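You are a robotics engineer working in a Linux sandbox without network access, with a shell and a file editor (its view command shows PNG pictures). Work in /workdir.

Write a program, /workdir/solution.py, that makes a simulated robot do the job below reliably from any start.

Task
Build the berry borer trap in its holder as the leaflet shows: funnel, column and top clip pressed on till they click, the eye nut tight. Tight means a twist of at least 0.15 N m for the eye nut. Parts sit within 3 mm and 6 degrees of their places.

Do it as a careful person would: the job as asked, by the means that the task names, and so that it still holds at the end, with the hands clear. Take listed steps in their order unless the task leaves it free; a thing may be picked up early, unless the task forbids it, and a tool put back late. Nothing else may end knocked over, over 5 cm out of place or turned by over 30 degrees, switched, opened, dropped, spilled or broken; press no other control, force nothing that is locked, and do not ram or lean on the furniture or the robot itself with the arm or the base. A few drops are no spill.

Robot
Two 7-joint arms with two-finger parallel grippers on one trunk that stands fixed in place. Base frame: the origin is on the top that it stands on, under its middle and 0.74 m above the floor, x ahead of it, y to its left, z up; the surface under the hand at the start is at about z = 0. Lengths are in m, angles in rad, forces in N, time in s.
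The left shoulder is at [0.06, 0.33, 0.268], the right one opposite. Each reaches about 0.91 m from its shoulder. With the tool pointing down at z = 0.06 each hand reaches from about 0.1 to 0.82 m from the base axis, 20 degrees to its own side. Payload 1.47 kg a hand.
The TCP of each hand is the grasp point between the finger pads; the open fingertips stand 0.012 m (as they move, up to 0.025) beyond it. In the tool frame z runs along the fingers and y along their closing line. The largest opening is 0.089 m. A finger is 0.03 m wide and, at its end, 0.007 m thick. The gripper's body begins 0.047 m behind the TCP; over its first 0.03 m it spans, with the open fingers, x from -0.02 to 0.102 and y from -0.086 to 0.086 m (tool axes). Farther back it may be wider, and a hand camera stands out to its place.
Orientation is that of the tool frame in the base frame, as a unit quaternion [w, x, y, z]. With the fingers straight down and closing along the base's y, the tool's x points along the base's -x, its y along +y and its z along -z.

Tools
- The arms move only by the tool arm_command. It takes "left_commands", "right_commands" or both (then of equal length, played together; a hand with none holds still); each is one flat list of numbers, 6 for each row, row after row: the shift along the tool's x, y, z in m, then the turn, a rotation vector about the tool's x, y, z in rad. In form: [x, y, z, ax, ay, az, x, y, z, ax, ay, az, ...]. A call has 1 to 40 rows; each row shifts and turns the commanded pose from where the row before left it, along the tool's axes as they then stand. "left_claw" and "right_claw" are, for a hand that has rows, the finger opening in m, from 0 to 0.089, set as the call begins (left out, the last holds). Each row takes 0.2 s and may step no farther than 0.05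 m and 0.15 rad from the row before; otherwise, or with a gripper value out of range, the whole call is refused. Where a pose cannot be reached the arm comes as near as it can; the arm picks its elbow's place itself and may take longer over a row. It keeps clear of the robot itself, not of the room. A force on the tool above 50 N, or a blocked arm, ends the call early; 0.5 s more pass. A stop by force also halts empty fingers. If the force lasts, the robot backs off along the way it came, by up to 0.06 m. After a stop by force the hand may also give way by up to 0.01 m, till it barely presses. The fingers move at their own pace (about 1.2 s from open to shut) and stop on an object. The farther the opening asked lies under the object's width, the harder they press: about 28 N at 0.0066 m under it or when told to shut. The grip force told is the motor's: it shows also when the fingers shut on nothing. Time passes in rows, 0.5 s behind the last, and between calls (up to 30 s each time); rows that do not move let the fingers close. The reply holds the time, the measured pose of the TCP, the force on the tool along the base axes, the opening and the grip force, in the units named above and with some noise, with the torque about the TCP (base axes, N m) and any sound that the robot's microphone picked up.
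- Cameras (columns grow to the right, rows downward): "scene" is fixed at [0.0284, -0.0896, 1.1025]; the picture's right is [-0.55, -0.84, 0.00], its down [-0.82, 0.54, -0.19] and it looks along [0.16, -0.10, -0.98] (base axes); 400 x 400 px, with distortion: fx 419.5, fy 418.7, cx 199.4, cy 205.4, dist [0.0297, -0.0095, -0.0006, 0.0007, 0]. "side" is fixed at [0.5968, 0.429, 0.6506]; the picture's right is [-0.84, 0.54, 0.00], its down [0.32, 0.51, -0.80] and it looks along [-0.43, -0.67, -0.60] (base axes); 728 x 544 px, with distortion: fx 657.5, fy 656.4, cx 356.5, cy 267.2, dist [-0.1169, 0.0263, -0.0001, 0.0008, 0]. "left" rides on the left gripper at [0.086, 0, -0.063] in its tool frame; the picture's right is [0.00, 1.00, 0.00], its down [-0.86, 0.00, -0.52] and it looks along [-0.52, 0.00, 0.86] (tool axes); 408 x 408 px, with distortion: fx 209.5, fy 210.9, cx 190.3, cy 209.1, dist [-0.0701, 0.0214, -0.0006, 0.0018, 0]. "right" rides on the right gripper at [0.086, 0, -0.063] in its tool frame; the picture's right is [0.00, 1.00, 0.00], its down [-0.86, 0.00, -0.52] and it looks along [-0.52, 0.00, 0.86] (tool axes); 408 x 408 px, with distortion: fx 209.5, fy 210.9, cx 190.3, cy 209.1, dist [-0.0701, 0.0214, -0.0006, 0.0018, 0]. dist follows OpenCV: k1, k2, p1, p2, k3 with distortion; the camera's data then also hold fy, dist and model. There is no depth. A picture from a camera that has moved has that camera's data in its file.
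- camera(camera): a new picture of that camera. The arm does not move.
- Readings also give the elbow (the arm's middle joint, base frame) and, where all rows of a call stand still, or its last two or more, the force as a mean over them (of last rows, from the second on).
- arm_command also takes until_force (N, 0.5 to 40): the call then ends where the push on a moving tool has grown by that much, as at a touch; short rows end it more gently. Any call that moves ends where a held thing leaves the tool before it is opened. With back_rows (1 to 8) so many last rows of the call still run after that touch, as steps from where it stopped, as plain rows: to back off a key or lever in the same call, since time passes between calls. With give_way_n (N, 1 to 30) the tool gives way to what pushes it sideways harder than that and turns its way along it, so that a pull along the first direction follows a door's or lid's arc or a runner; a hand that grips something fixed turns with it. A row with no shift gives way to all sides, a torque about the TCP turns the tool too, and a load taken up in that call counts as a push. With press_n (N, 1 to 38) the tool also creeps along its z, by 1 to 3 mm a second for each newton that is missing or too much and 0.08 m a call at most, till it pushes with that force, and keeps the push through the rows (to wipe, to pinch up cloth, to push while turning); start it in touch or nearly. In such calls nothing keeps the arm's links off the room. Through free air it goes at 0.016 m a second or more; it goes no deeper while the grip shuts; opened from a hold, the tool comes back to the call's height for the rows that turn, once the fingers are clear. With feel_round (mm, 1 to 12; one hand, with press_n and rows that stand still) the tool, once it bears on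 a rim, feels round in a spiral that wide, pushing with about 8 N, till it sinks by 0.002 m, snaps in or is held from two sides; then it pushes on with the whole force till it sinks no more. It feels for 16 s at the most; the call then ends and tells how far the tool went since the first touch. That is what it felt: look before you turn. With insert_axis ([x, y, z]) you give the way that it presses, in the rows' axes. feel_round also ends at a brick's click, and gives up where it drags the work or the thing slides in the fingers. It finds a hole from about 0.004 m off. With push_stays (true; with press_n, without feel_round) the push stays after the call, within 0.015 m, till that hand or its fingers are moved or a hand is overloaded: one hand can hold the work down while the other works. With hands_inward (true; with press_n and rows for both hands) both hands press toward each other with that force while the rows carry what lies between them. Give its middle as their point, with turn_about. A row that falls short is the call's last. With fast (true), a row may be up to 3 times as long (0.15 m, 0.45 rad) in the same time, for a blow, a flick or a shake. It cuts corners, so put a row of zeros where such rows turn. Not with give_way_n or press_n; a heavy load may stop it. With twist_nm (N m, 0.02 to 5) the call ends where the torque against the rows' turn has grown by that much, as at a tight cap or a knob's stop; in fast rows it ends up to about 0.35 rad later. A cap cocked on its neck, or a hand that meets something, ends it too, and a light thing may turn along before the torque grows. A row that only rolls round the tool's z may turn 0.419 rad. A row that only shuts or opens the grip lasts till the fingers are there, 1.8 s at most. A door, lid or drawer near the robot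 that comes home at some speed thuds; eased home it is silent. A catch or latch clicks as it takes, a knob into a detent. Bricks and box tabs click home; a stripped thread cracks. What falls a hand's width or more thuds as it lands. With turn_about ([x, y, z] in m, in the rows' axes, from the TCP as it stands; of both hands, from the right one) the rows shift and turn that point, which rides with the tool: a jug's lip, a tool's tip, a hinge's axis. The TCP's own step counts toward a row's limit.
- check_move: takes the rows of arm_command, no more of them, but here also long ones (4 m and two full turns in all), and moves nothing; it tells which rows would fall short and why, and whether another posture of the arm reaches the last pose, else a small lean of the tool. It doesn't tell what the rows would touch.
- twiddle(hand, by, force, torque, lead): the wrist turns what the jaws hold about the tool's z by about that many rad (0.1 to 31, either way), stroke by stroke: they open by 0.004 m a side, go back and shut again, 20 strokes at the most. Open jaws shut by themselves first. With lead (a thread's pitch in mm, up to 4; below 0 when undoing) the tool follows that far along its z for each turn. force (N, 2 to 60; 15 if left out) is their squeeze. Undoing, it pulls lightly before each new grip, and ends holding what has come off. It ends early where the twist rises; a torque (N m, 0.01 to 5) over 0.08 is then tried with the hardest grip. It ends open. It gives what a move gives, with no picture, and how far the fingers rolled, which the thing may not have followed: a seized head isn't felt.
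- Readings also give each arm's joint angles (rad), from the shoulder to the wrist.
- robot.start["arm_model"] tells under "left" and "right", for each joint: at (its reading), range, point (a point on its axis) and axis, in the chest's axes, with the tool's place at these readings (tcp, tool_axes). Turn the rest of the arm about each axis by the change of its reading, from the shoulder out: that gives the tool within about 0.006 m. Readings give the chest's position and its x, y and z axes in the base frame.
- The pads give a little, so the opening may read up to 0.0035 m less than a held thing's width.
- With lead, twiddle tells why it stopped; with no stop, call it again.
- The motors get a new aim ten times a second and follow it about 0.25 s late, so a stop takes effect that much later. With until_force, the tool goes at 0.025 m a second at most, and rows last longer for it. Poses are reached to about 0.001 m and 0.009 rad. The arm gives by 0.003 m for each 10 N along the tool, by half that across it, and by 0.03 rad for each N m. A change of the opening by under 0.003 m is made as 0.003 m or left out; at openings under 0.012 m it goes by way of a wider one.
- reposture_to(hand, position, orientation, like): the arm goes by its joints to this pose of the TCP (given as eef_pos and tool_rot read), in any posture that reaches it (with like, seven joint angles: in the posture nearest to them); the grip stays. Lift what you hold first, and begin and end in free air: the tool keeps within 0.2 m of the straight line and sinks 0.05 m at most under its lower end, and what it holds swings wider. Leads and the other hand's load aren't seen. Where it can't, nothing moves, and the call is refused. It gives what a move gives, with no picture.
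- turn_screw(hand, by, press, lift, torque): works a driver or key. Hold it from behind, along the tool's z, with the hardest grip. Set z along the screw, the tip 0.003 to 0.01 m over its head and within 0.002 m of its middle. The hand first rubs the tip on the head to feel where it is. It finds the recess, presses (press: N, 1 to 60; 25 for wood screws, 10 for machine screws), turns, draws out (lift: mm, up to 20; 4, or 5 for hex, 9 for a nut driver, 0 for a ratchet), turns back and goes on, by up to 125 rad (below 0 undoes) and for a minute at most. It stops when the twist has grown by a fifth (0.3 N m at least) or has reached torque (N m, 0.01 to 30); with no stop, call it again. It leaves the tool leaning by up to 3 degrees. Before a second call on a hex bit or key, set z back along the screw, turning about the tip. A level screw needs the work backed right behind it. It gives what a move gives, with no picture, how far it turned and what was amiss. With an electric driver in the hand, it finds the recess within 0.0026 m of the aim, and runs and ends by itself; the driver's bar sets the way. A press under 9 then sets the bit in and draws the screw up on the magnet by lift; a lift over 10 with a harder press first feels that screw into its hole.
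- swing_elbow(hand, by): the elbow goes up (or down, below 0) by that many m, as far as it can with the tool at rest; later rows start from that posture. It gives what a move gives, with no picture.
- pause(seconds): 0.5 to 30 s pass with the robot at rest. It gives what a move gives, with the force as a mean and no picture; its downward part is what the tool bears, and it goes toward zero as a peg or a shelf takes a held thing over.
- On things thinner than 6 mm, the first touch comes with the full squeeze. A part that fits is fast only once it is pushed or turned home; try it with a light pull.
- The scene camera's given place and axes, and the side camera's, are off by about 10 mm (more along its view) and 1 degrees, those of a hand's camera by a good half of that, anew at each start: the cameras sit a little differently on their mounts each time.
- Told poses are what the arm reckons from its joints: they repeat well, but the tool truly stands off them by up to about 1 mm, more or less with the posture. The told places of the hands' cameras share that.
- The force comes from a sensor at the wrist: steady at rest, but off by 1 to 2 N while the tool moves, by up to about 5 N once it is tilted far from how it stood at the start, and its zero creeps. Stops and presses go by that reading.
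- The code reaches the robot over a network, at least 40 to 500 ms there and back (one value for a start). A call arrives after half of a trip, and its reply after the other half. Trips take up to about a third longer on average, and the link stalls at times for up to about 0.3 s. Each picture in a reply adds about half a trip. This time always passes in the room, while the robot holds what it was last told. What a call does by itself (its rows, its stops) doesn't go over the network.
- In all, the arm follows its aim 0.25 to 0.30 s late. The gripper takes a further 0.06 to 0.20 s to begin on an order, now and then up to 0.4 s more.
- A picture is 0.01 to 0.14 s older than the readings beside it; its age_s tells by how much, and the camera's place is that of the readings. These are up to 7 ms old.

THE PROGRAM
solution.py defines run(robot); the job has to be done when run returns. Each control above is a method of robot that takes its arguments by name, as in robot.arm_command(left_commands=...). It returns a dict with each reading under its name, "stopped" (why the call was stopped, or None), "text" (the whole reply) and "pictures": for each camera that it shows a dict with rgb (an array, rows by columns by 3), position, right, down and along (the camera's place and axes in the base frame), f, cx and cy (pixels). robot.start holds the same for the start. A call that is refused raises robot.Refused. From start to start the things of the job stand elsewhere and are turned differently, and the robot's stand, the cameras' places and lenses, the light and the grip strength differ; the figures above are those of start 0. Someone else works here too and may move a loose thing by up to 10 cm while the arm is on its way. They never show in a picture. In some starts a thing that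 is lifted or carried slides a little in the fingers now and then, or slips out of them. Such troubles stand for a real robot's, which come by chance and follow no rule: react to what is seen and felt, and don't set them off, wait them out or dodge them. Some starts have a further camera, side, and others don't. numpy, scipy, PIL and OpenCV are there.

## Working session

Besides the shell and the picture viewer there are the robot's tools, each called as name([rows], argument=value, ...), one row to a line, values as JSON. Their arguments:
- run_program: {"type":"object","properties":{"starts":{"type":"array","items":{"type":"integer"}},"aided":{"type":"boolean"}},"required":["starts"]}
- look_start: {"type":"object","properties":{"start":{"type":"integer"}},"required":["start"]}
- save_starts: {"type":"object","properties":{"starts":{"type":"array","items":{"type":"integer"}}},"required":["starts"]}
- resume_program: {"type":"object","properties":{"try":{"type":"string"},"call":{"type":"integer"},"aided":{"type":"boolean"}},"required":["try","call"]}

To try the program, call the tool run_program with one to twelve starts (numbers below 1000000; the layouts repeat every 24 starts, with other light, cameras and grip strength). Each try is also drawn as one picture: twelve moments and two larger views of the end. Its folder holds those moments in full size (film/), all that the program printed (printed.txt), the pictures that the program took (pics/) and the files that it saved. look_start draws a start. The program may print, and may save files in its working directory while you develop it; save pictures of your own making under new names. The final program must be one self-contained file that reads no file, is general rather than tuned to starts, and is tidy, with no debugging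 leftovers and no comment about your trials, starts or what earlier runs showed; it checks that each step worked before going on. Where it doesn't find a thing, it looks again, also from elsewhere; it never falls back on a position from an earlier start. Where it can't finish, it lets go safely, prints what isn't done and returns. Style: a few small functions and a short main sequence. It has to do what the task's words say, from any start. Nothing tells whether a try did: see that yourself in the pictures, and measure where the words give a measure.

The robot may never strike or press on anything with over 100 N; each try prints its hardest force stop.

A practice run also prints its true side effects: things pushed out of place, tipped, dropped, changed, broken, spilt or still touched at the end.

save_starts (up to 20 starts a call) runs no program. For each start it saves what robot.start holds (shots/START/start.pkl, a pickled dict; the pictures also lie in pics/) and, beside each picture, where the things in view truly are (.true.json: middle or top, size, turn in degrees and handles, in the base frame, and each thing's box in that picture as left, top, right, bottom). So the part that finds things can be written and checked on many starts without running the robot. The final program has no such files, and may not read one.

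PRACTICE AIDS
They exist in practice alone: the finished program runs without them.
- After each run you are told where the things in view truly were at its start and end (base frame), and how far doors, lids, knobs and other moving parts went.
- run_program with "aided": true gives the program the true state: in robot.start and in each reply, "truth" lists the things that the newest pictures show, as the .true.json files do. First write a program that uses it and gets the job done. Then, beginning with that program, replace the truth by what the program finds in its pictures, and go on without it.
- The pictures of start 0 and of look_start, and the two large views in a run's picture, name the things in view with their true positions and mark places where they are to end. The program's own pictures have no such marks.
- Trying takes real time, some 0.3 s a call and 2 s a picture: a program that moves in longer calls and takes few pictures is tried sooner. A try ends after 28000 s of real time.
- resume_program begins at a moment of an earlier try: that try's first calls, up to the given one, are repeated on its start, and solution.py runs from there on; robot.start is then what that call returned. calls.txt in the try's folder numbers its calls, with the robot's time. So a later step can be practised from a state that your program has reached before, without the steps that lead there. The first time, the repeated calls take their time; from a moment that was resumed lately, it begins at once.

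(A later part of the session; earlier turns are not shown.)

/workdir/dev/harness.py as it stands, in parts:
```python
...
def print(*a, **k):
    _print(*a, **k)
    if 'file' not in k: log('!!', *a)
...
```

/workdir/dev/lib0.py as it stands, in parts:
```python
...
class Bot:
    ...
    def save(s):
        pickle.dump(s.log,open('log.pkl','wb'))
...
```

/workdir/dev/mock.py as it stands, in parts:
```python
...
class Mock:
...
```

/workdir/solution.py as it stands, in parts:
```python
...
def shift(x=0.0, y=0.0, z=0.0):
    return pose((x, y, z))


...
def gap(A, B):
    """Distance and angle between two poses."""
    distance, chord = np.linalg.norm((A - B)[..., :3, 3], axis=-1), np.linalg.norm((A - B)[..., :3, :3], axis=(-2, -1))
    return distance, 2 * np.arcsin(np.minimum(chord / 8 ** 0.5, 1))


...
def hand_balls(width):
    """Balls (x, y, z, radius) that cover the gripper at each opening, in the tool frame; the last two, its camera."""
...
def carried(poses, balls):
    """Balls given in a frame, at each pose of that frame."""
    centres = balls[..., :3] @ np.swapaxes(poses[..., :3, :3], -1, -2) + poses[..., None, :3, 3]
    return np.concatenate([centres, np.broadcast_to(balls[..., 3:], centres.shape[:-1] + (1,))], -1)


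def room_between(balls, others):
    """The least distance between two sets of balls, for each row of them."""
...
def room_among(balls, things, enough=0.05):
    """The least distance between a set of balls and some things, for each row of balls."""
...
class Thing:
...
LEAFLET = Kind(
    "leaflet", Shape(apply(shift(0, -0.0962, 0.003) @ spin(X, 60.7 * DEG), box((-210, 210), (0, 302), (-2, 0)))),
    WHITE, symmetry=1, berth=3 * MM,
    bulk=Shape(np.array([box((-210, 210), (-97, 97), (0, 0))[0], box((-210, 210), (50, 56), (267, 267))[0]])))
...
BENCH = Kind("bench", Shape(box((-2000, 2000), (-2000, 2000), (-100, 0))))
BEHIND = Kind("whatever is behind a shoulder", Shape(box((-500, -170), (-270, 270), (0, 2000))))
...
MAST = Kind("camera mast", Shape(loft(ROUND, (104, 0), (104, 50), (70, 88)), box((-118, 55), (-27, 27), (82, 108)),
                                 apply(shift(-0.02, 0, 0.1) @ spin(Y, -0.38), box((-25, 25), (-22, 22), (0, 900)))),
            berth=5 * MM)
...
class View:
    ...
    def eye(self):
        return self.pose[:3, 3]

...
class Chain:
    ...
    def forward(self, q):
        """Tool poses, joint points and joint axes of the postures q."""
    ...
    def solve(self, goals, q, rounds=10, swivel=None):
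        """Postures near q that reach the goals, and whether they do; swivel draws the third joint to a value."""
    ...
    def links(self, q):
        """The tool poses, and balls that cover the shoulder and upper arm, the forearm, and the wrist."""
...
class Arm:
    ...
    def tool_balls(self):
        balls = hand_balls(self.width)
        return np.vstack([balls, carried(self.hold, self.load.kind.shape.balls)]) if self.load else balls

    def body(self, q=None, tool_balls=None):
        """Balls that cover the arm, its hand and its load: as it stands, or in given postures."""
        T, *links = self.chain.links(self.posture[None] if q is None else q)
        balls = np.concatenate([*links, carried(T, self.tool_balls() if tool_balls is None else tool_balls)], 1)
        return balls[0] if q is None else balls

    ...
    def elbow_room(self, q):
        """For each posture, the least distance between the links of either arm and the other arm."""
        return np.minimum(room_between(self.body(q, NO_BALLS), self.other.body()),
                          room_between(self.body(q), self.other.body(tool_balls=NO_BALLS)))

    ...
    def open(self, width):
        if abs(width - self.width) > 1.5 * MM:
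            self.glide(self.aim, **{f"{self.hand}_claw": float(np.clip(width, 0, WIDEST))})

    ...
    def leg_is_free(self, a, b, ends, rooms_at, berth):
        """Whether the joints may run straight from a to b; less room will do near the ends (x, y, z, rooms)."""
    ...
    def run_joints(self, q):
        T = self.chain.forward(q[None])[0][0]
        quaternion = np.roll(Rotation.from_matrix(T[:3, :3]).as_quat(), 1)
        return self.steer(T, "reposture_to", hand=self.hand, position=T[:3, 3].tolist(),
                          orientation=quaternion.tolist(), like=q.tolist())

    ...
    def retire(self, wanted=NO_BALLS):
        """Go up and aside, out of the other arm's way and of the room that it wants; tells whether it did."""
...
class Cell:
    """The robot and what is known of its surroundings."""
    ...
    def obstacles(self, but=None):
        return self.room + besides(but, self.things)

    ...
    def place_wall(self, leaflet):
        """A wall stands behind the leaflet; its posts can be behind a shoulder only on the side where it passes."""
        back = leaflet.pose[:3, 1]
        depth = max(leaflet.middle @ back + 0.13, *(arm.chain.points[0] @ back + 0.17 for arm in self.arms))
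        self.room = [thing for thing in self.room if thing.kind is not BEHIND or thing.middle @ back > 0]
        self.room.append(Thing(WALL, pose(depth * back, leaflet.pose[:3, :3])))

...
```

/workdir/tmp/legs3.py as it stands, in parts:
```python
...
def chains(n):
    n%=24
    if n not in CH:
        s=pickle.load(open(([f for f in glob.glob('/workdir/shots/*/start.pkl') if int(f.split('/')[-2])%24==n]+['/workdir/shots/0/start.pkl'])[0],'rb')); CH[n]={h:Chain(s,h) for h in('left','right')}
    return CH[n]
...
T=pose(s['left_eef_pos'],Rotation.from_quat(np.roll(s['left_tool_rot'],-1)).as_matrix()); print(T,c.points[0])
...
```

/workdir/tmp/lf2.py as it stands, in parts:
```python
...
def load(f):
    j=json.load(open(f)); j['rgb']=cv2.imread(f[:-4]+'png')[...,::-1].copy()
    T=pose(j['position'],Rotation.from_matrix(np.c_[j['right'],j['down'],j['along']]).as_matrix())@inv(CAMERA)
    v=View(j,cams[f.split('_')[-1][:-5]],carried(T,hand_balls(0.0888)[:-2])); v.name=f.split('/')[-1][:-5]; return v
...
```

```bash
cd /workdir && cp old/solution_058.py solution.py && cat > tmp/legs4.py <<'E'
exec(open('/workdir/tmp/legs3.py').read().split('rows=[]')[0])
rows=[]
def feats(c,a,b):
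    q=np.linspace(a,b,25); T=c.forward(q)[0]; rot=gap(T[1:],T[:-1])[1].sum()
    p,g=c.solve(T[-1:],np.array([a]),40); same=np.abs(p[0]-b)[[3,5,6]].max()<1.2
    return q,rot,gap(T[0],T[-1])[1],same
for f in sorted(glob.glob('/workdir/runs/*/legs.txt')):
    run_=f.split('/')[-2]; ch=chains(int(run_.split('start')[1]))
    for i,l in enumerate(open(f)):
        d=json.loads(l)
        if not d.get('like'): continue
        h=d['hand']; o='left' if h=='right' else 'right'; c=ch[h]; a,b=np.array(d[h]),np.array(d['like'])
        q,rot,direct,same=feats(c,a,b)
        T,*L=c.links(q); To,*Lo=ch[o].links(np.array([d[o]]))
        mine=np.concatenate([*L,carried(T,hand_balls(0.089))],1); oth=np.vstack([np.concatenate([*Lo,carried(To,hand_balls(0.089))],1)[0],ch[o].base])
        room=min(room_between(mine,oth).min(),room_among(mine[:,2:],[Thing(MAST,np.eye(4))],0.2).min()+0.03,room_between(mine[:,8:],L[0]).min()+0.03)
        path=T[:,:3,3]; astray = cdist(path, np.linspace(path[0], path[-1], 20)).min(1).max()
        odd='got' in d and np.abs(b-d['got'])[[1,3,4,5,6]].max()>0.25
        slow=d.get('dt',0)-(0.9+np.abs(a-b).max()*1.12)
        rows.append((rot,direct,same,room,'refused' in d,odd,b[1],slow,astray,int(run_[:3])))
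        if odd: print(run_,a,b,f'rot {rot:.2f} direct {direct:.2f} same {same} room {room:.3f}')
R=np.array(rows); np.save('/tmp/legs4.npy',R); R=R[(R[:,3]>0.06)&(R[:,6]>-0.9)]
for lo in np.arange(0,7,0.5):
    for same in (1,0):
        m=(R[:,0]>=lo)&(R[:,0]<lo+.5)&(R[:,2]==same)
        if m.any(): print(lo,same,'n',m.sum(),'refused',int(R[m,4].sum()),'odd',int(R[m,5].sum()),'slow',(R[m,7]>0.8).sum())
print(feats(chains(420)['left'],np.array([-0.791, -0.841, 0.361, 1.784, 0.319, 2.145, -2.194]),np.array([0.5,-0.35,-0.,1.87,1.32,1.86,-0.16]))[1:])
E
OMP_NUM_THREADS=1 python3 tmp/legs4.py
```

```text
022_start3 [ 0.28  0.5   0.01  1.59  1.    1.76 -0.83] [ 0.65  0.68  0.15  0.25 -0.05  2.11 -1.66] rot 1.86 direct 1.85 same True room 0.193
022_start5 [ 0.85  0.06  0.13  2.25 -0.51  1.78  2.71] [ 0.79 -1.59  0.11  2.66  0.19  1.25  1.38] rot 2.00 direct 1.84 same True room -0.010
026_start5 [-0.6  -0.07  0.74  2.04  0.73  2.2  -0.  ] [ 0.11 -0.91  0.16  2.28  1.31  0.67  1.13] rot 2.15 direct 1.82 same True room 0.070
026_start8 [ 0.7  -0.64  0.04  2.4   0.02  1.38  0.36] [ 1.51 -1.3   0.63  2.06  0.1   1.73 -0.72] rot 2.36 direct 2.35 same True room 0.021
029_start104 [ 0.83 -0.63  0.2   1.72 -2.17 -0.91  0.45] [ 1.3  -0.13 -0.11  1.56 -1.52 -0.19 -0.64] rot 0.67 direct 0.52 same True room 0.047
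029_start106 [-0.23 -0.78 -0.58  2.21 -0.39  1.62 -1.11] [ 0.19 -1.35  0.19  1.85 -0.29  1.93 -1.29] rot 1.23 direct 1.23 same True room 0.025
029_start106 [ 1.16 -1.04  0.41  1.75 -0.7   2.37 -0.55] [ 1.01 -1.25  0.63  2.   -0.51  1.68 -1.8 ] rot 1.50 direct 1.48 same True room 0.069
029_start106 [-0.37 -0.72  0.2   2.88  1.19  1.45 -0.96] [ 1.06 -0.01 -0.    1.9   0.52  1.02  1.91] rot 1.74 direct 1.60 same True room 0.098
029_start112 [ 1.05  0.03  0.01  2.78 -0.18 -0.87 -1.35] [ 0.75 -0.93 -0.17  2.79 -0.1  -0.2  -1.12] rot 0.75 direct 0.74 same True room 0.012
029_start5 [-0.1  -0.6   0.01  2.23  0.01  1.51  1.56] [ 0.95 -0.19 -0.05  2.63  0.   -0.76 -1.46] rot 4.03 direct 2.51 same False room 0.077
031_start117 [ 0.21  0.82 -0.01  1.18  0.01  1.15  0.56] [-0.    0.59  0.07  1.48  1.51  1.39 -1.56] rot 2.14 direct 1.90 same True room 0.221
031_start117 [ 0.47 -0.66  0.39  2.67 -0.52  0.74 -1.58] [ 0.17 -1.    0.    2.85 -0.5   1.4  -1.29] rot 1.24 direct 1.24 same True room 0.075
031_start117 [ 0.5   0.27  0.67  2.46 -0.09 -0.28  0.94] [ 0.26 -0.95 -0.    2.41 -0.    1.68  1.57] rot 1.80 direct 1.70 same True room 0.011
031_start118 [-0.52 -0.89  0.    2.62  0.68  1.8   1.07] [ 1.14 -1.29 -0.13  2.35 -0.44  1.73 -2.44] rot 5.04 direct 1.35 same False room 0.008
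031_start120 [ 0.9   0.28  0.17  0.41  0.19  2.27 -1.94] [ 1.09  0.86 -0.38  0.4   0.55  2.14 -2.81] rot 0.78 direct 0.78 same True room 0.153
031_start120 [ 0.88  0.67 -1.    0.43 -0.51  1.27 -2.63] [ 0.42  0.87 -0.82  0.15  0.    2.25 -2.85] rot 1.18 direct 1.17 same True room 0.198
031_start126 [-0.74 -0.6  -0.03  2.23 -0.02  1.51 -1.55] [-0.55 -1.15 -0.17  1.85 -0.36  1.26 -2.48] rot 1.45 direct 1.41 same True room 0.055
031_start128 [ 1.09 -0.61 -0.    2.81  2.74  0.29  2.07] [-0.22 -0.94  0.53  1.86  0.51  1.59  2.42] rot 2.80 direct 1.99 same False room 0.090
031_start128 [ 0.34 -0.98  0.12  2.47  0.1   1.65 -1.42] [ 0.48 -1.32  0.56  2.52 -1.49  0.29 -0.13] rot 2.39 direct 2.08 same False room 0.083
034_start136 [ 1.24 -0.07  0.05  2.43 -0.63  0.36  0.98] [ 0.89  0.72  0.    1.92 -0.22 -1.01 -0.68] rot 1.53 direct 1.33 same False room 0.041
034_start141 [ 0.42  0.31  0.03  1.44 -0.09  1.4  -1.5 ] [-0.79 -0.6  -0.    2.23 -0.    1.51 -1.57] rot 1.18 direct 1.18 same True room 0.014
034_start141 [ 0.43  0.31  0.01  1.44 -0.09  1.4  -1.5 ] [-0.79 -0.6  -0.    2.23 -0.    1.51 -1.57] rot 1.18 direct 1.18 same True room 0.014
055_start418 [ 1.13  0.19  0.08  1.86  0.07  0.88 -0.37] [-0.45 -0.52  0.26  1.72 -0.05  1.91  0.39] rot 2.19 direct 2.19 same True room 0.062
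0.0 1 n 2118 refused 3 odd 0 slow 237
0.5 1 n 1251 refused 20 odd 1 slow 205
0.5 0 n 12 refused 11 odd 0 slow 1
1.0 1 n 917 refused 40 odd 1 slow 128
1.0 0 n 33 refused 30 odd 0 slow 0
1.5 1 n 1478 refused 36 odd 2 slow 119
1.5 0 n 47 refused 39 odd 0 slow 0
2.0 1 n 372 refused 22 odd 2 slow 33
2.0 0 n 48 refused 39 odd 0 slow 2
2.5 1 n 183 refused 21 odd 0 slow 15
2.5 0 n 38 refused 29 odd 0 slow 2
3.0 1 n 89 refused 9 odd 0 slow 9
3.0 0 n 222 refused 11 odd 0 slow 4
3.5 1 n 2 refused 0 odd 0 slow 1
3.5 0 n 49 refused 15 odd 0 slow 6
4.0 0 n 32 refused 10 odd 1 slow 4
4.5 0 n 194 refused 3 odd 0 slow 10
5.0 0 n 8 refused 4 odd 0 slow 0
5.5 0 n 3 refused 0 odd 0 slow 0
(np.float64(1.8771488278042052), np.float64(1.5543971048522187), np.True_)
```

```bash
cd /workdir && sed -i 's/slow,astray,int(run_\[:3\])))/slow,astray,int(run_[:3]),*a,*b,gap(T[0],T[-1])[0],*T[-1,:3,3],h=="left"))/; s/if odd: print.*/pass/' tmp/legs4.py && OMP_NUM_THREADS=1 python3 tmp/legs4.py >/dev/null; cat > tmp/legs5.py <<'E'
import numpy as np
np.set_printoptions(precision=2,suppress=True,linewidth=200)
R=np.load('/tmp/legs4.npy'); R=R[(R[:,3]>0.06)&(R[:,6]>-0.9)]; a,b=R[:,10:17],R[:,17:24]
R=R[(b[:,5]>0.15)&(b[:,3]>0.35)&(a[:,5]>0.15)]; a,b=R[:,10:17],R[:,17:24]
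d=np.abs(a-b)[:,:6].max(1); d7=np.abs(a-b)[:,6]
for lo,hi in zip((0,.3,.5,.7,.9,1.2,1.6,2,3),(.3,.5,.7,.9,1.2,1.6,2,3,9)):
    print(lo,hi,end=': ')
    for l7,h7 in((0,1),(1,2),(2,3),(3,9)):
        m=(d>=lo)&(d<hi)&(d7>=l7)&(d7<h7); print(f"{m.sum():5d}/{int(R[m,4].sum()):3d}r/{int(R[m,5].sum())}o",end='  ')
    print()
m=(d<0.9)&(R[:,4]>0)
for r in R[m][:60]: print(int(r[9]),r[10:17],r[17:24],r[3].round(3),r[25:28],int(r[28]),int(r[2]))
E
python3 tmp/legs5.py
```

```text
0 0.3:  1436/  1r/0o    445/  1r/0o      7/  0r/0o    122/  0r/0o  
0.3 0.5:   720/  5r/0o    246/  6r/0o     16/  3r/0o     20/  1r/0o  
0.5 0.7:   635/  5r/1o    187/  3r/0o     48/  3r/0o     25/  0r/0o  
0.7 0.9:   483/  5r/0o    143/  3r/0o     53/  4r/0o     49/  1r/0o  
0.9 1.2:   545/  7r/0o    257/  8r/0o     82/  7r/0o    131/  3r/0o  
1.2 1.6:   468/  2r/1o    144/  1r/0o     83/  4r/2o     15/  3r/0o  
1.6 2:   190/  1r/0o     48/  0r/0o     22/  1r/0o     11/  1r/0o  
2 3:    43/  4r/0o     13/  0r/0o      8/  5r/0o      3/  0r/0o  
3 9:     1/  0r/0o      0/  0r/0o      0/  0r/0o      0/  0r/0o  
26 [-0.79  0.08  0.14  2.67  0.83  1.7  -0.17] [-0.62  0.66  0.56  2.96  1.52  1.81 -0.89] 0.064 [0.23 0.07 0.22] 1 1
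26 [-0.89  0.53  0.53  2.52  0.74  1.81 -0.4 ] [-0.62  0.66  0.56  2.96  1.52  1.81 -0.89] 0.064 [0.23 0.07 0.22] 1 1
26 [-0.83  0.5   0.82  2.58  1.65  1.81 -0.53] [-0.62  0.66  0.56  2.96  1.52  1.81 -0.89] 0.064 [0.23 0.07 0.22] 1 1
29 [ 1.26  0.95 -0.02  0.92  0.1   1.03  2.81] [ 1.24  0.51 -0.01  0.44 -0.1   1.74  1.43] 0.071 [ 0.28 -0.23  0.57] 1 1
29 [0.99 0.92 0.13 0.41 0.14 1.69 2.07] [ 1.27  0.71 -0.    0.83 -0.07  1.86 -0.27] 0.067 [ 0.25 -0.22  0.29] 1 1
29 [0.99 0.92 0.13 0.41 0.14 1.69 2.07] [ 1.07  0.56 -0.21  0.87 -0.23  2.06 -0.14] 0.164 [ 0.42 -0.04  0.37] 1 1
29 [0.99 0.92 0.13 0.41 0.14 1.69 2.07] [ 1.2   0.4  -0.03  0.67  0.28  1.68  1.24] 0.155 [ 0.22 -0.24  0.56] 1 1
29 [0.99 0.92 0.13 0.41 0.14 1.69 2.07] [ 1.24  0.51 -0.01  0.44 -0.1   1.74  1.43] 0.151 [ 0.28 -0.23  0.57] 1 1
29 [0.99 0.92 0.13 0.41 0.14 1.69 2.07] [ 1.45  0.62 -0.2   0.48  0.09  1.73  1.04] 0.085 [ 0.19 -0.29  0.49] 1 1
31 [ 1.07  0.38 -0.13  0.61 -0.31  1.76 -1.77] [ 0.88  0.3   0.09  0.66 -1.07  1.76 -2.34] 0.17 [0.52 0.08 0.7 ] 1 1
31 [ 1.4  -0.13 -0.36  0.74 -0.34  1.76 -0.85] [ 1.51  0.12 -0.51  0.62 -0.6   2.04 -1.63] 0.171 [0.36 0.07 0.7 ] 1 1
31 [ 1.4  -0.13 -0.36  0.74 -0.34  1.76 -0.85] [ 1.01 -0.14 -0.27  1.34 -1.1   1.74 -2.03] 0.215 [0.5  0.25 0.65] 1 1
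31 [-0.   -0.06  0.53  0.55  0.07  1.74 -2.28] [ 0.15  0.29  0.18  0.4  -0.16  1.81 -0.96] 0.207 [0.55 0.23 0.7 ] 1 1
31 [-0.03  0.48  0.39  0.73 -0.27  1.78 -2.67] [ 0.15  0.29  0.18  0.4  -0.16  1.81 -0.96] 0.228 [0.55 0.23 0.7 ] 1 1
31 [-0.15  0.25  0.98  0.25 -0.39  2.38 -2.44] [-0.47 -0.38  0.8   0.92  0.19  2.04 -2.12] 0.153 [0.29 0.09 0.67] 1 1
31 [-0.7  -0.18  1.03  0.8   0.47  1.27 -2.57] [-0.73 -0.05  0.75  1.1   0.72  0.96 -1.65] 0.182 [0.59 0.2  0.79] 1 1
31 [ 0.7   0.34 -0.2   0.44 -0.34  1.92 -2.85] [ 0.8   0.25 -0.08  0.51 -0.71  1.81 -1.58] 0.187 [0.51 0.15 0.72] 1 1
31 [ 0.56  0.82 -0.23  0.86 -0.03  1.81 -2.89] [ 0.85  0.6  -0.72  0.39 -0.1   1.99 -2.16] 0.198 [0.56 0.13 0.56] 1 1
31 [ 1.12  0.35 -0.47  0.36 -0.44  1.86 -2.09] [ 1.33  0.2   0.26  0.64 -0.23  2.06 -2.73] 0.076 [ 0.13 -0.11  0.62] 1 1
31 [ 1.19 -0.23 -0.48  1.13  0.62  1.84 -1.52] [ 1.24 -0.29 -0.89  0.56  0.34  1.47 -2.57] 0.23 [0.36 0.29 0.93] 1 1
31 [ 1.19 -0.23 -0.48  1.13  0.62  1.84 -1.52] [ 1.39  0.25 -0.99  0.52  0.39  1.54 -2.97] 0.184 [ 0.41 -0.05  0.77] 1 1
31 [ 0.88  0.67 -1.    0.43 -0.51  1.27 -2.63] [ 0.85  0.6  -0.72  0.39 -0.1   1.99 -2.16] 0.198 [0.56 0.13 0.56] 1 1
31 [ 0.88  0.67 -1.    0.43 -0.51  1.27 -2.63] [ 0.46  1.12 -0.64  0.69 -0.38  2.13 -2.96] 0.197 [0.6  0.38 0.25] 1 1
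32 [ 0.49 -0.43 -0.68  1.73  0.93  2.13  1.1 ] [ 0.1  -0.17 -0.14  2.42  1.79  2.51 -1.85] 0.09 [ 0.29 -0.14  0.55] 0 1
34 [ 1.15  0.63 -0.19  0.61  0.19  1.52  1.66] [ 1.09  0.59  0.02  0.68  0.03  1.85 -0.06] 0.14 [ 0.32 -0.2   0.41] 1 1
34 [ 1.15  0.63 -0.19  0.61  0.19  1.52  1.66] [ 1.29  0.71 -0.31  0.57 -0.42  1.86 -0.44] 0.087 [ 0.42 -0.15  0.44] 1 1
34 [ 0.87  0.54  0.08  0.57 -0.22  1.53  2.73] [ 1.16  0.64 -0.02  0.57  0.07  1.84  0.12] 0.088 [ 0.29 -0.23  0.43] 1 1
34 [ 1.16  1.09 -0.02  0.67  0.15  1.16  2.62] [ 1.12  0.7   0.03  0.56 -0.1   1.73  1.29] 0.087 [ 0.35 -0.24  0.41] 1 1
34 [ 1.16  1.09 -0.02  0.67  0.15  1.16  2.62] [ 1.26  0.6  -0.12  0.81  0.11  1.52  1.07] 0.068 [ 0.29 -0.29  0.39] 1 1
35 [ 0.54  0.93  0.06  0.94 -0.23  1.06 -2.44] [0.47 0.61 0.   0.85 0.14 1.91 0.56] 0.193 [ 0.54 -0.05  0.34] 0 1
35 [ 0.54  0.93  0.06  0.94 -0.23  1.06 -2.44] [ 0.65  0.69  0.28  0.69 -0.21  1.28 -1.01] 0.098 [0.59 0.18 0.43] 0 1
35 [ 0.54  0.93  0.06  0.94 -0.23  1.06 -2.44] [0.59 0.36 0.04 1.2  0.15 1.79 0.7 ] 0.142 [0.46 0.   0.35] 0 0
41 [ 1.1  -0.03  0.04  2.44 -0.24  1.22 -0.33] [ 1.27 -0.4   0.22  2.19 -0.77  1.96  2.13] 0.109 [ 0.25 -0.12  0.4 ] 0 1
41 [ 1.11 -0.06  0.11  1.85 -0.19  1.83 -0.4 ] [ 1.19 -0.44  0.    2.68 -0.94  1.5   2.32] 0.067 [ 0.32 -0.2   0.24] 0 1
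41 [ 1.11 -0.06  0.11  1.85 -0.19  1.83 -0.4 ] [ 1.23 -0.31  0.07  2.54 -0.86  1.57  2.35] 0.067 [ 0.31 -0.15  0.25] 0 1
42 [ 1.16  1.07 -0.02  0.71  0.13  1.13  2.71] [ 1.15  0.69  0.13  0.43  0.27  1.56 -0.41] 0.07 [ 0.23 -0.32  0.51] 1 0
42 [ 1.16  1.07 -0.02  0.71  0.13  1.13  2.71] [ 1.43  0.46  0.01  0.62 -0.06  1.99  1.3 ] 0.076 [ 0.15 -0.2   0.49] 1 1
42 [ 1.16  1.07 -0.02  0.71  0.13  1.13  2.71] [ 1.22  0.39 -0.44  0.67  0.01  1.75 -0.08] 0.133 [ 0.41 -0.11  0.56] 1 1
42 [0.68 0.46 0.23 0.78 0.48 1.76 0.37] [ 1.28  0.78 -0.    0.71 -0.08  1.91 -0.29] 0.076 [ 0.25 -0.23  0.29] 1 1
42 [0.68 0.46 0.23 0.78 0.48 1.76 0.37] [ 1.15  0.69  0.13  0.43  0.27  1.56 -0.41] 0.073 [ 0.23 -0.32  0.51] 1 1
42 [0.68 0.46 0.23 0.78 0.48 1.76 0.37] [ 1.27  0.78 -0.    0.7  -0.08  1.92 -0.3 ] 0.082 [ 0.26 -0.23  0.29] 1 1
```

```bash
cd /workdir && cp old/solution_058.py solution.py && cat > tmp/probe_head.py <<'E'

import pickle
np.set_printoptions(precision=2,suppress=True,linewidth=200)
def run(robot):
    s0=pickle.load(open('/workdir/shots/420/start.pkl','rb'))
    class R:
        start=dict(s0,**robot.start); Refused=robot.Refused
        def __getattr__(s,n): return getattr(robot,n)
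    cell=Cell(R()); arm=cell.arms[0]; c=arm.chain; q0=arm.posture; p=np.array([0.5,-0.35,-0.,1.87,1.32,1.86,-0.16])
    def go(q,tag):
        t=cell.state['clock']
        try: st=arm.run_joints(q); print(tag,'ok' if np.abs(arm.posture-q).max()<0.3 else f'ODD {arm.posture}',st or '',round(cell.state['clock']-t,1))
        except robot.Refused: print(tag,'refused')
    def w(q,j,v): q=q.copy(); q[j]=v; return q
E
cat tmp/probe_head.py >> solution.py; cat >> solution.py <<'E'
    for j,v in ((6,-0.6),(6,-1.5),(6,0.6),(6,1.5),(4,1.0),(4,1.7),(0,0.2),(0,0.8),(5,1.5),(3,1.6),(3,2.2)):
        go(w(p,j,v),f'j{j+1}={v}'); arm.run_joints(q0)
    for j,v in ((6,-1.7),(6,-1),(6,0),(0,-0.4),(4,0.8)):
        arm.run_joints(w(q0,j,v)); go(p,f'from j{j+1}={v}'); arm.run_joints(q0)
    for a,b in ((0.2,1.1),(0.5,1.1),(0.8,1.1),(0.95,1.2)):
        arm.run_joints(q0+a*(p-q0)); go(q0+b*(p-q0),f'{a}->{b}'); arm.run_joints(q0)
E
```

```text
(no output)
```

resume_program(try="058_start420", call=313)

```text
start 420: the program ran to its end; ended at 852 s after 49 calls; force stops 0; side effects: bt clip is still touched; picture: runs/064_start420/film.png
truly, at the start (base frame, m): catch jar middle [0.252, -0.399, 0.031], turned -25.0 degrees; lift strainer middle [-0.051, -0.082, 0.039], turned 120.0 degrees; trap vane middle [0.462, -0.382, 0.04], turned -44.0 degrees; trap vane middle [0.487, -0.356, 0.04], turned -44.0 degrees; trap vane middle [0.512, -0.33, 0.04], turned -44.0 degrees; trap vane middle [0.537, -0.305, 0.04], turned -44.0 degrees; lure vial middle [0.382, -0.322, 0.026], turned -44.0 degrees; rain roof middle [0.565, -0.603, 0.016], turned -39.0 degrees; trap funnel middle [0.225, -0.064, 0.038], turned 71.0 degrees; slotted column middle [0.371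, -0.496, 0.018], turned 120.0 degrees; top clip middle [0.467, -0.196, 0.029], turned 134.0 degrees; eye nut middle [0.064, -0.123, 0.008], turned 102.0 degrees; leaflet middle [0.462, 0.057, 0.133], turned -41.0 degrees
truly, at the end (base frame, m): catch jar middle [0.316, -0.224, 0.039], turned -44.0 degrees; lift strainer middle [0.315, -0.224, 0.051], turned 46.0 degrees; trap vane middle [0.341, -0.198, 0.146], turned -134.0 degrees; trap vane middle [0.289, -0.199, 0.146], turned -44.0 degrees; trap vane middle [0.29, -0.252, 0.146], turned 46.0 degrees; trap vane middle [0.343, -0.25, 0.146], turned -44.0 degrees; lure vial middle [0.315, -0.224, 0.184], turned -16.0 degrees; rain roof middle [0.565, -0.603, 0.016], turned -39.0 degrees; trap funnel middle [0.316, -0.224, 0.098], turned 46.0 degrees; slotted column middle [0.316, -0.224, 0.153], turned -44.0 degrees; top clip middle [0.316, -0.224, 0.263], turned 136.0 degrees; eye nut middle [0.064, -0.123, 0.008], turned 102.0 degrees; leaflet middle [0.462, 0.057, 0.133], turned -41.0 degrees
j7=-0.6 ODD [ 3.05 -1.02 -0.86  1.2   2.85 -1.3  -2.74]  6.3
j7=-1.5 ODD [ 2.31 -0.64 -1.05  1.35 -2.34 -0.85  1.45] stopped (left hand): the arm was blocked; the commanded pose is now the measured one 7.4
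j7=0.6 ODD [ 3.07 -1.03 -0.84  1.18  2.83 -1.32 -1.52]  5.1
j7=1.5 ODD [-0.16  0.94  2.14  1.18  3.06 -1.29 -0.78]  5.4
j5=1.0 ok  3.1
j5=1.7 ODD [ 2.85 -0.67 -1.43  1.16 -2.33 -1.23 -3.  ]  5.3
j1=0.2 ODD [ 1.62 -0.72 -0.69  1.67 -2.32 -0.36 -2.31] stopped (left hand): the arm was blocked (forearm on something outside); the commanded pose is now the measured one 4.2
j1=0.8 ODD [ 0.24  1.04  2.32  1.19  2.8  -1.32 -2.26]  6.9
j6=1.5 ODD [ 2.94 -0.94 -0.95  1.11  2.75 -1.18 -2.32]  5.0
j4=1.6 ok  3.1
j4=2.2 ok  3.1
from j7=-1.7 ODD [-0.1   1.01  2.26  1.19  2.88 -1.31 -2.32]  6.0
from j7=-1 ODD [-0.09  1.01  2.27  1.18  2.87 -1.31 -2.31]  6.1
from j7=0 ODD [-0.08  1.02  2.29  1.19  2.85 -1.31 -2.29]  7.6
from j1=-0.4 ODD [-0.1   1.    2.24  1.19  2.91 -1.3  -2.33]  6.2
from j5=0.8 ODD [-0.09  1.01  2.26  1.19  2.88 -1.3  -2.32]  5.9
0.2->1.1 ODD [ 3.05 -0.93 -1.12  1.17 -3.04 -1.22 -2.36]  7.1
0.5->1.1 refused
0.8->1.1 ok  1.6
0.95->1.2 ok  1.5
```

```bash
cd /workdir && cp old/solution_058.py solution.py && cat tmp/probe_head.py >> solution.py; cat >> solution.py <<'E'
    arm=cell.arms[1]; c=arm.chain; rng=np.random.default_rng(1); log=[]; cell.arms[0].retire(); beside=cell.arms[0].body()
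    things=cell.obstacles()+[Thing(BENCH,shift(z=0.28))]; things=[t for t in things if t.kind is not BEHIND]
    def rooms_at(q): return np.c_[arm.room(q,arm.tool_balls(),things,beside),arm.elbow_room(q)-0.06]
    home=np.array([-0.9,-0.3,0,1.8,0,1.5,0.]); arm.run_joints(home)
    while len(log)<500:
        a=arm.posture; b=rng.uniform([-1.7,-0.9,-0.8,0.8,-2.4,0.25,-2.9],[-0.1,0.7,0.8,2.7,2.4,2.3,2.9])
        if not arm.leg_is_free(a,b,np.array([[9,9,9,1,1.]]),rooms_at,0.02): continue
        t=cell.state['clock']
        try: st=arm.run_joints(b); log.append((a,b,arm.posture,st,cell.state['clock']-t))
        except robot.Refused: log.append((a,b,None,None,0)); continue
        if st or np.abs(arm.posture-b)[[1,3,4,5,6]].max()>0.3:
            for q in (a,home,b):
                try: arm.run_joints(q)
                except robot.Refused: pass
                if np.abs(arm.posture-q)[[1,3,4,5,6]].max()<0.3: break
            else: print('stuck'); break
    pickle.dump(log,open('log.pkl','wb')); print(len(log))
E
```

```text
(no output)
```

resume_program(try="058_start420", call=2)

```text
start 420: the program crashed; ended at 7 s after 2 calls; force stops 1, the hardest at 119 N; side effects: none; picture: runs/065_start420/film.png
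truly, at the start (base frame, m): catch jar middle [0.252, -0.399, 0.031], turned -25.0 degrees; lift strainer middle [-0.051, -0.082, 0.039], turned 120.0 degrees; trap vane middle [0.462, -0.382, 0.04], turned -44.0 degrees; trap vane middle [0.487, -0.356, 0.04], turned -44.0 degrees; trap vane middle [0.512, -0.33, 0.04], turned -44.0 degrees; trap vane middle [0.537, -0.305, 0.04], turned -44.0 degrees; lure vial middle [0.382, -0.322, 0.026], turned -44.0 degrees; rain roof middle [0.565, -0.603, 0.016], turned -39.0 degrees; trap funnel middle [0.225, -0.064, 0.038], turned 71.0 degrees; slotted column middle [0.371, -0.496, 0.018], turned 120.0 degrees; top clip middle [0.467, -0.196, 0.029], turned 134.0 degrees; eye nut middle [0.064, -0.123, 0.008], turned 102.0 degrees; leaflet middle [0.462, 0.057, 0.133], turned -41.0 degrees
truly, at the end (base frame, m): catch jar middle [0.252, -0.399, 0.031], turned -25.0 degrees; lift strainer middle [-0.051, -0.082, 0.039], turned 120.0 degrees; trap vane middle [0.462, -0.382, 0.04], turned -44.0 degrees; trap vane middle [0.487, -0.356, 0.04], turned -44.0 degrees; trap vane middle [0.512, -0.33, 0.04], turned -44.0 degrees; trap vane middle [0.537, -0.305, 0.04], turned -44.0 degrees; lure vial middle [0.382, -0.322, 0.026], turned -44.0 degrees; rain roof middle [0.565, -0.603, 0.016], turned -39.0 degrees; trap funnel middle [0.225, -0.064, 0.038], turned 71.0 degrees; slotted column middle [0.371, -0.496, 0.018], turned 120.0 degrees; top clip middle [0.467, -0.196, 0.029], turned 134.0 degrees; eye nut middle [0.064, -0.123, 0.008], turned 102.0 degrees; leaflet middle [0.462, 0.057, 0.133], turned -41.0 degrees
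Traceback (most recent call last):
  File "solution.py", line 1854, in run
    arm=cell.arms[1]; c=arm.chain; rng=np.random.default_rng(1); log=[]; cell.arms[0].retire(); beside=cell.arms[0].body()
                                                                         ~~~~~~~~~~~~~~~~~~~^^
  File "solution.py", line 1113, in retire
    return self.go_to_any(goals[:, None], costs, np.vstack([self.other.body(), wanted])) is not None
           ~~~~~~~~~~~~~~^^^^^^^^^^^^^^^^^^^^^^^^^^^^^^^^^^^^^^^^^^^^^^^^^^^^^^^^^^^^^^^
  File "solution.py", line 1101, in go_to_any
    reached = self.travel(q[best], totals[best], count // 2 + 20, berth) if len(best) else None
              ~~~~~~~~~~~^^^^^^^^^^^^^^^^^^^^^^^^^^^^^^^^^^^^^^^^^^^^^^^
  File "solution.py", line 1067, in travel
    if not leg and self.go_by_joints(nodes[way[1]]):
                   ~~~~~~~~~~~~~~~~~^^^^^^^^^^^^^^^
  File "solution.py", line 1040, in go_by_joints
    raise Trouble(f"the {self.hand} arm was stopped on its way ({stopped})")
<run_path>.Trouble: the left arm was stopped on its way (stopped (left hand): the force on the tool passed its limit at 119 N (the readings are from after the stop); the commanded pose is now the measured one)
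```

```bash
cd /workdir && python3 - <<'E'
s=open('solution.py').read()
s=s.replace("    arm=cell.arms[1]; c=arm.chain; rng","""    sn=pickle.load(open('/workdir/runs/055_start420/snap00.pkl','rb')); K={v.name:v for v in globals().values() if isinstance(v,Kind)}
    cell.things=[Thing(K[sn['every'][i][0]],sn['every'][i][1]) for i in sn['things']]; cell.place_wall(next(t for t in cell.things if t.kind is LEAFLET))
    arm=cell.arms[1]; c=arm.chain; rng""")
open('solution.py','w').write(s)
E
```

```text
(no output)
```

resume_program(try="058_start420", call=2)

```text
start 420: the simulator could not run this start; take another
```

```bash
ls /workdir/runs | tail -3; ls /workdir/runs/066* 2>/dev/null; cd /workdir; cp solution.py tmp/probe_legs.py; cp old/solution_058.py solution.py; ps aux | head -20
```

```text
064_start420
065_start420
066_start420
printed.txt
solution.py
USER       PID %CPU %MEM    VSZ   RSS TTY      STAT START   TIME COMMAND
root         1  0.4  0.3  66312 14288 ?        S<Ll Jan03   6:02 /process_api --firecracker-init --addr 0.0.0.0:2024 --max-ws-buffer-size 32768 --block-local-connections --log-vsock-port 5002 --control-vsock-port 5001 --listen-vsock-port 2024 --tcp-readiness-only --auth-required
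root         2  0.0  0.0      0     0 ?        S    Jan03   0:00 [kthreadd]
root         3  0.0  0.0      0     0 ?        S    Jan03   0:00 [pool_workqueue_release]
root         4  0.0  0.0      0     0 ?        I<   Jan03   0:00 [kworker/R-rcu_gp]
root         5  0.0  0.0      0     0 ?        I<   Jan03   0:00 [kworker/R-sync_wq]
root         6  0.0  0.0      0     0 ?        I<   Jan03   0:00 [kworker/R-kvfree_rcu_reclaim]
root         7  0.0  0.0      0     0 ?        I<   Jan03   0:00 [kworker/R-slub_flushwq]
root         8  0.0  0.0      0     0 ?        I<   Jan03   0:00 [kworker/R-netns]
root        10  0.0  0.0      0     0 ?        I<   Jan03   0:00 [kworker/0:0H-kblockd]
root        13  0.0  0.0      0     0 ?        I<   Jan03   0:00 [kworker/R-mm_percpu_wq]
root        14  0.0  0.0      0     0 ?        S    Jan03   0:00 [ksoftirqd/0]
root        15  0.0  0.0      0     0 ?        I    Jan03   0:10 [rcu_preempt]
root        16  0.0  0.0      0     0 ?        S    Jan03   0:00 [rcu_exp_par_gp_kthread_worker/0]
root        17  0.0  0.0      0     0 ?        S    Jan03   0:00 [rcu_exp_gp_kthread_worker]
root        18  0.0  0.0      0     0 ?        S    Jan03   0:00 [migration/0]
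root        19  0.0  0.0      0     0 ?        I<   Jan03   0:00 [kworker/R-vmap_drain]
root        20  0.0  0.0      0     0 ?        I<   Jan03   0:00 [kworker/R-vmap_drain_helpers]
root        21  0.0  0.0      0     0 ?        S    Jan03   0:00 [cpuhp/0]
root        22  0.0  0.0      0     0 ?        S    Jan03   0:00 [cpuhp/1]
```

```bash
cd /workdir && export OMP_NUM_THREADS=1 OPENBLAS_NUM_THREADS=1 && python3 - <<'E'
s=open('tmp/probe_legs.py').read()
s=s.replace("    while len(log)<500:\n","    import time; t0=time.time(); fails=0\n    for _ in range(60000):\n        if len(log)>=LIMIT[0] or time.time()-t0>LIMIT[1]: break\n")
s=s.replace("        if not arm.leg_is_free(a,b,np.array([[9,9,9,1,1.]]),rooms_at,0.02): continue\n","""        if len(log)%3==2: b=a+(b-a)*min(1,rng.uniform(0.4,1.0)/np.abs(b-a)[:6].max())
        if rooms_at(b[None]).min()<0.04 or not arm.leg_is_free(a,b,np.array([[9,9,9,1,1.]]),rooms_at,0.0): continue
""").replace("shift(z=0.28)","shift(z=0.22)")
s=s.replace("pickle.dump(log,open('log.pkl','wb')); print(len(log))","pickle.dump(log,open('log.pkl','wb')); print(len(log),_,time.time()-t0)")
s+="LIMIT=[600,420]\n"
open('tmp/probe_legs2.py','w').write(s)
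E
cd /tmp && cat > /tmp/tp.py <<'E'
exec(open('/workdir/tmp/probe_legs2.py').read())
import time
exec(open('/workdir/dev/mock.py').read().split('class View:')[0])
LIMIT[:]=150,40
m=Mock(420); run(m)
E
timeout 100 python3 /tmp/tp.py
```

```text
150 315 1.1717429161071777
```

```bash
cd /workdir && cp tmp/probe_legs2.py solution.py && cat >> solution.py <<'E'
import signal
try: signal.alarm(700)
except Exception: pass
E
```

```text
(no output)
```

resume_program(try="058_start420", call=2)

```text
start 420: the program ran to its end; ended at 328 s after 110 calls; force stops 0; side effects: none; picture: runs/067_start420/film.png
truly, at the start (base frame, m): catch jar middle [0.252, -0.399, 0.031], turned -25.0 degrees; lift strainer middle [-0.051, -0.082, 0.039], turned 120.0 degrees; trap vane middle [0.462, -0.382, 0.04], turned -44.0 degrees; trap vane middle [0.487, -0.356, 0.04], turned -44.0 degrees; trap vane middle [0.512, -0.33, 0.04], turned -44.0 degrees; trap vane middle [0.537, -0.305, 0.04], turned -44.0 degrees; lure vial middle [0.382, -0.322, 0.026], turned -44.0 degrees; rain roof middle [0.565, -0.603, 0.016], turned -39.0 degrees; trap funnel middle [0.225, -0.064, 0.038], turned 71.0 degrees; slotted column middle [0.371, -0.496, 0.018], turned 120.0 degrees; top clip middle [0.467, -0.196, 0.029], turned 134.0 degrees; eye nut middle [0.064, -0.123, 0.008], turned 102.0 degrees; leaflet middle [0.462, 0.057, 0.133], turned -41.0 degrees
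truly, at the end (base frame, m): catch jar middle [0.252, -0.399, 0.031], turned -25.0 degrees; lift strainer middle [-0.051, -0.082, 0.039], turned 120.0 degrees; trap vane middle [0.462, -0.382, 0.04], turned -44.0 degrees; trap vane middle [0.487, -0.356, 0.04], turned -44.0 degrees; trap vane middle [0.512, -0.33, 0.04], turned -44.0 degrees; trap vane middle [0.537, -0.305, 0.04], turned -44.0 degrees; lure vial middle [0.382, -0.322, 0.026], turned -44.0 degrees; rain roof middle [0.565, -0.603, 0.016], turned -39.0 degrees; trap funnel middle [0.225, -0.064, 0.038], turned 71.0 degrees; slotted column middle [0.371, -0.496, 0.018], turned 120.0 degrees; top clip middle [0.467, -0.196, 0.029], turned 134.0 degrees; eye nut middle [0.064, -0.123, 0.008], turned 102.0 degrees
103 218 421.2679646015167
```

```bash
cd /workdir && cp old/solution_058.py solution.py; python3 - <<'E'
import pickle,numpy as np
np.set_printoptions(precision=2,suppress=True,linewidth=200)
L=pickle.load(open('runs/067_start420/log.pkl','rb'))
for a,b,g,st,dt in L:
    d=np.abs(a-b); slow=dt-(0.9+d.max()*1.12)
    if g is None or st or np.abs(g-b)[[1,3,4,5,6]].max()>0.3 or slow>0.7: print(a,b,g,st,round(d[:6].max(),2),round(slow,1))
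print(np.histogram([np.abs(a-b)[:6].max() for a,b,*_ in L],[0,.5,1,1.5,2,3,5]))
E
```

```text
[-1.23 -0.17 -0.57  1.56 -1.41  0.78  1.45] [-0.23 -0.84  0.05  1.67 -2.1   1.56  2.05] [-1.2  -0.13  0.79  0.55  1.28 -1.34 -1.4 ] None 1.0 2.6
[-0.9  -0.36  0.08  1.69 -0.53  1.41 -0.67] [-0.32  0.5  -0.04  1.32 -2.37  1.57  1.28] None None 1.83 -3.1
[-0.73  0.49 -0.    1.34  0.65  0.98  0.79] [-0.65 -0.21  0.59  2.    1.49  0.95  0.25] [-0.64 -0.21  0.57  2.    1.48  0.95  0.26] None 0.84 0.9
[-1.38 -0.07  0.36  1.35  1.27  1.32 -2.03] [-1.07 -0.53  0.55  1.54  2.28  1.53  1.12] [-0.96 -0.5   0.51  1.53  2.21  1.48  1.09] None 1.01 0.8
[-1.33 -0.22 -0.52  2.04 -0.3   0.95 -1.54] [-0.35  0.6  -0.76  1.02 -0.67  0.44  0.58] None None 1.02 -3.3
[-1.01 -0.14  0.46  2.02  0.3   2.03 -1.76] [-1.45  0.31 -0.3   1.49  0.26  2.15 -2.89] [-1.45  0.32 -0.3   1.48  0.26  2.15 -2.89] None 0.76 0.8
[-1.45  0.32 -0.3   1.48  0.26  2.15 -2.89] [-1.44  0.28 -0.23  1.41  1.24  1.47 -0.83] [-1.38  0.29 -0.31  1.41  1.26  1.49 -0.84] None 0.98 0.8
[-1.46 -0.06  0.03  1.75 -1.41  1.14  2.15] [-1.37 -0.07  0.19  1.62 -0.8   1.16  2.03] [-1.27 -0.07  0.11  1.62 -0.81  1.17  2.04] None 0.62 0.8
[-1.27 -0.07  0.11  1.62 -0.81  1.17  2.04] [-0.39 -0.36  0.3   1.21 -0.71  1.04 -1.53] [-0.41 -0.36  0.31  1.21 -0.7   1.04 -1.53] None 0.89 0.8
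[-0.36  0.28  0.74  0.83 -0.29  0.82 -2.28] [-0.52 -0.35 -0.74  1.05  1.47  1.49 -1.65] [-0.53 -0.35 -0.74  1.05  1.48  1.5  -1.65] None 1.76 0.8
[-0.53 -0.35 -0.74  1.05  1.48  1.5  -1.65] [-0.54 -0.43 -0.51  1.27  0.62  1.45 -0.99] [-0.55 -0.43 -0.51  1.28  0.62  1.45 -0.99] None 0.86 0.8
[-0.55 -0.43 -0.51  1.28  0.62  1.45 -0.99] [-1.31 -0.55 -0.27  1.04 -0.14  1.66 -0.93] [-1.3  -0.56 -0.27  1.04 -0.14  1.65 -0.93] None 0.76 0.8
[-1.3  -0.56 -0.27  1.04 -0.14  1.65 -0.93] [-0.45 -0.71 -0.45  1.54  1.83  0.93 -0.21] None None 1.97 -3.1
[-1.3  -0.56 -0.27  1.04 -0.14  1.65 -0.93] [-1.08 -0.45  0.17  0.96 -0.85  1.83  0.04] [-1.07 -0.45  0.17  0.97 -0.85  1.83  0.04] None 0.71 1.1
[-0.36 -0.44 -0.43  2.01  0.13  1.41 -1.65] [-0.61 -0.22 -0.37  2.08 -0.56  1.64 -1.66] [-0.61 -0.22 -0.37  2.08 -0.56  1.65 -1.66] None 0.69 0.9
[-1.08  0.48 -0.34  1.42  0.53  0.77  0.33] [-0.47 -0.44 -0.04  1.89 -0.66  0.71 -2.24] [-0.46 -0.44 -0.05  1.89 -0.67  0.71 -2.22] None 1.18 0.9
[-0.26 -0.46  0.77  1.38 -1.11  0.93 -0.09] [-1.1  -0.47  0.65  2.27 -1.52  1.1  -0.37] [-1.07 -0.46  0.63  2.27 -1.53  1.12 -0.37] None 0.9 0.9
[-0.62 -0.24  0.44  1.95 -1.4   1.88 -0.2 ] [-0.64 -0.8   0.01  2.58 -1.42  0.53 -0.52] [-0.62 -0.8  -0.    2.58 -1.43  0.55 -0.51] None 1.35 0.9
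[-1.21 -0.2  -0.29  1.41 -0.17  0.97  1.45] [-0.45 -0.87 -0.54  0.99 -0.71  0.98  1.45] [-0.68 -0.75 -0.72  1.01 -0.23  0.89  1.26] None 0.76 -0.1
[-0.46 -0.09  0.09  1.35 -1.49  0.52 -0.27] [-0.52 -0.89  0.26  1.11 -1.64  2.11  2.48] [ 0.27 -0.65  0.56  1.2  -2.84  2.57  2.1 ] None 1.59 -0.4
[-0.73  0.24 -0.64  0.91 -2.25  0.47 -1.43] [-1.14  0.16 -0.3   1.25 -2.3   0.85 -1.76] [-1.1   0.16 -0.34  1.25 -2.3   0.84 -1.76] None 0.4 0.7
[-1.1   0.16 -0.34  1.25 -2.3   0.84 -1.76] [-1.01  0.39 -0.67  1.5  -0.27  1.47  2.37] [-1.    0.4  -0.68  1.49 -0.27  1.48  2.35] None 2.02 0.9
(array([ 5, 50, 29, 13,  3,  3]), array([0. , 0.5, 1. , 1.5, 2. , 3. , 5. ]))
```

```bash
cd /workdir && cat > tmp/o2.py <<'E'
exec(open('/workdir/tmp/legs3.py').read().split('rows=[]')[0])
def sig(c,q):
    T,p,a=c.forward(q); J=np.concatenate([np.cross(a,T[:,None,:3,3]-p),0.3*a],2).transpose(0,2,1); return np.linalg.svd(J)[1][:,-1],T,p
c=chains(420)['left']; q0=np.array([-0.791, -0.841, 0.361, 1.784, 0.319, 2.145, -2.194]); p=np.array([0.5,-0.35,-0.,1.87,1.32,1.86,-0.16])
def w(q,j,v): q=q.copy(); q[j]=v; return q
for tag,q in [(s,q0+s*(p-q0)) for s in(.85,.95,1,1.1,1.2)]+[((j,v),w(p,j,v)) for j,v in((4,1.0),(4,1.7),(0,.2),(0,.8),(5,1.5),(3,1.6),(3,2.2))]:
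    s,T,P=sig(c,q[None]); print(tag,s.round(3),T[0,:3,3],T[0,:3,2],P[0,5],np.linalg.norm(P[0,6]-c.points[1]).round(3))
c=chains(420)['right']; L=pickle.load(open('runs/067_start420/log.pkl','rb'))
S=sig(c,np.array([l[1] for l in L]))[0]; print(np.percentile(S,[0,5,25,50]).round(3)*10)
for a,b,g,st,dt in L:
    if g is None or np.abs(g-b)[[1,3,4,5,6]].max()>0.3:
        s,T,P=sig(c,b[None]); print(b,s[0].round(3),T[0,:3,3],T[0,:3,2],P[0,3],P[0,5])
E
OMP_NUM_THREADS=1 timeout 100 python3 tmp/o2.py
```

```text
0.85 [0.14] [0.22 0.01 0.57] [-0.56 -0.71 -0.43] [0.3  0.23 0.68] 0.492
0.95 [0.14] [ 0.2  -0.02  0.59] [-0.65 -0.7  -0.31] [0.31 0.21 0.66] 0.5
1 [0.14] [ 0.2  -0.03  0.59] [-0.68 -0.68 -0.25] [0.31 0.19 0.66] 0.505
1.1 [0.14] [ 0.18 -0.06  0.6 ] [-0.75 -0.65 -0.13] [0.32 0.16 0.64] 0.513
1.2 [0.14] [ 0.16 -0.08  0.61] [-0.8  -0.6  -0.02] [0.31 0.13 0.62] 0.521
(4, 1.0) [0.14] [ 0.22 -0.    0.52] [-0.61 -0.58 -0.53] [0.31 0.19 0.66] 0.479
(4, 1.7) [0.14] [ 0.19 -0.03  0.69] [-0.71 -0.69  0.11] [0.31 0.19 0.66] 0.535
(0, 0.2) [0.14] [0.3  0.03 0.59] [-0.45 -0.86 -0.25] [0.34 0.27 0.66] 0.505
(0, 0.8) [0.14] [ 0.08 -0.05  0.59] [-0.86 -0.45 -0.25] [0.26 0.12 0.66] 0.505
(5, 1.5) [0.13] [ 0.28 -0.06  0.6 ] [-0.39 -0.89 -0.24] [0.31 0.19 0.66] 0.531
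(3, 1.6) [0.12] [ 0.18 -0.02  0.68] [-0.62 -0.72 -0.32] [0.28 0.21 0.74] 0.563
(3, 2.2) [0.15] [ 0.19 -0.03  0.48] [-0.74 -0.65 -0.15] [0.32 0.19 0.54] 0.423
[0.34 0.54 0.75 0.95]
[-0.23 -0.84  0.05  1.67 -2.1   1.56  2.05] 0.131 [ 0.02 -0.51  0.94] [-0.5  -0.77  0.41] [-0.12 -0.29  0.5 ] [ 0.08 -0.32  0.79]
[-0.32  0.5  -0.04  1.32 -2.37  1.57  1.28] 0.104 [ 0.61 -0.72  0.65] [-0.08 -0.7   0.71] [ 0.24 -0.39  0.5 ] [ 0.56 -0.52  0.49]
[-0.35  0.6  -0.76  1.02 -0.67  0.44  0.58] 0.057 [ 0.56 -0.92  0.59] [ 0.2  -0.97 -0.13] [ 0.23 -0.43  0.49] [ 0.44 -0.69  0.59]
[-0.45 -0.71 -0.45  1.54  1.83  0.93 -0.21] 0.108 [ 0.16 -0.52  0.99] [0.65 0.18 0.74] [-0.09 -0.28  0.52] [ 0.   -0.49  0.79]
[-0.45 -0.87 -0.54  0.99 -0.71  0.98  1.45] 0.06 [-0.25 -0.59  0.93] [ 0.01 -0.98  0.17] [-0.13 -0.27  0.49] [-0.23 -0.36  0.81]
[-0.52 -0.89  0.26  1.11 -1.64  2.11  2.48] 0.079 [-0.19 -0.39  0.83] [-0.5  -0.81 -0.3 ] [-0.1  -0.22  0.49] [-0.07 -0.16  0.84]
```

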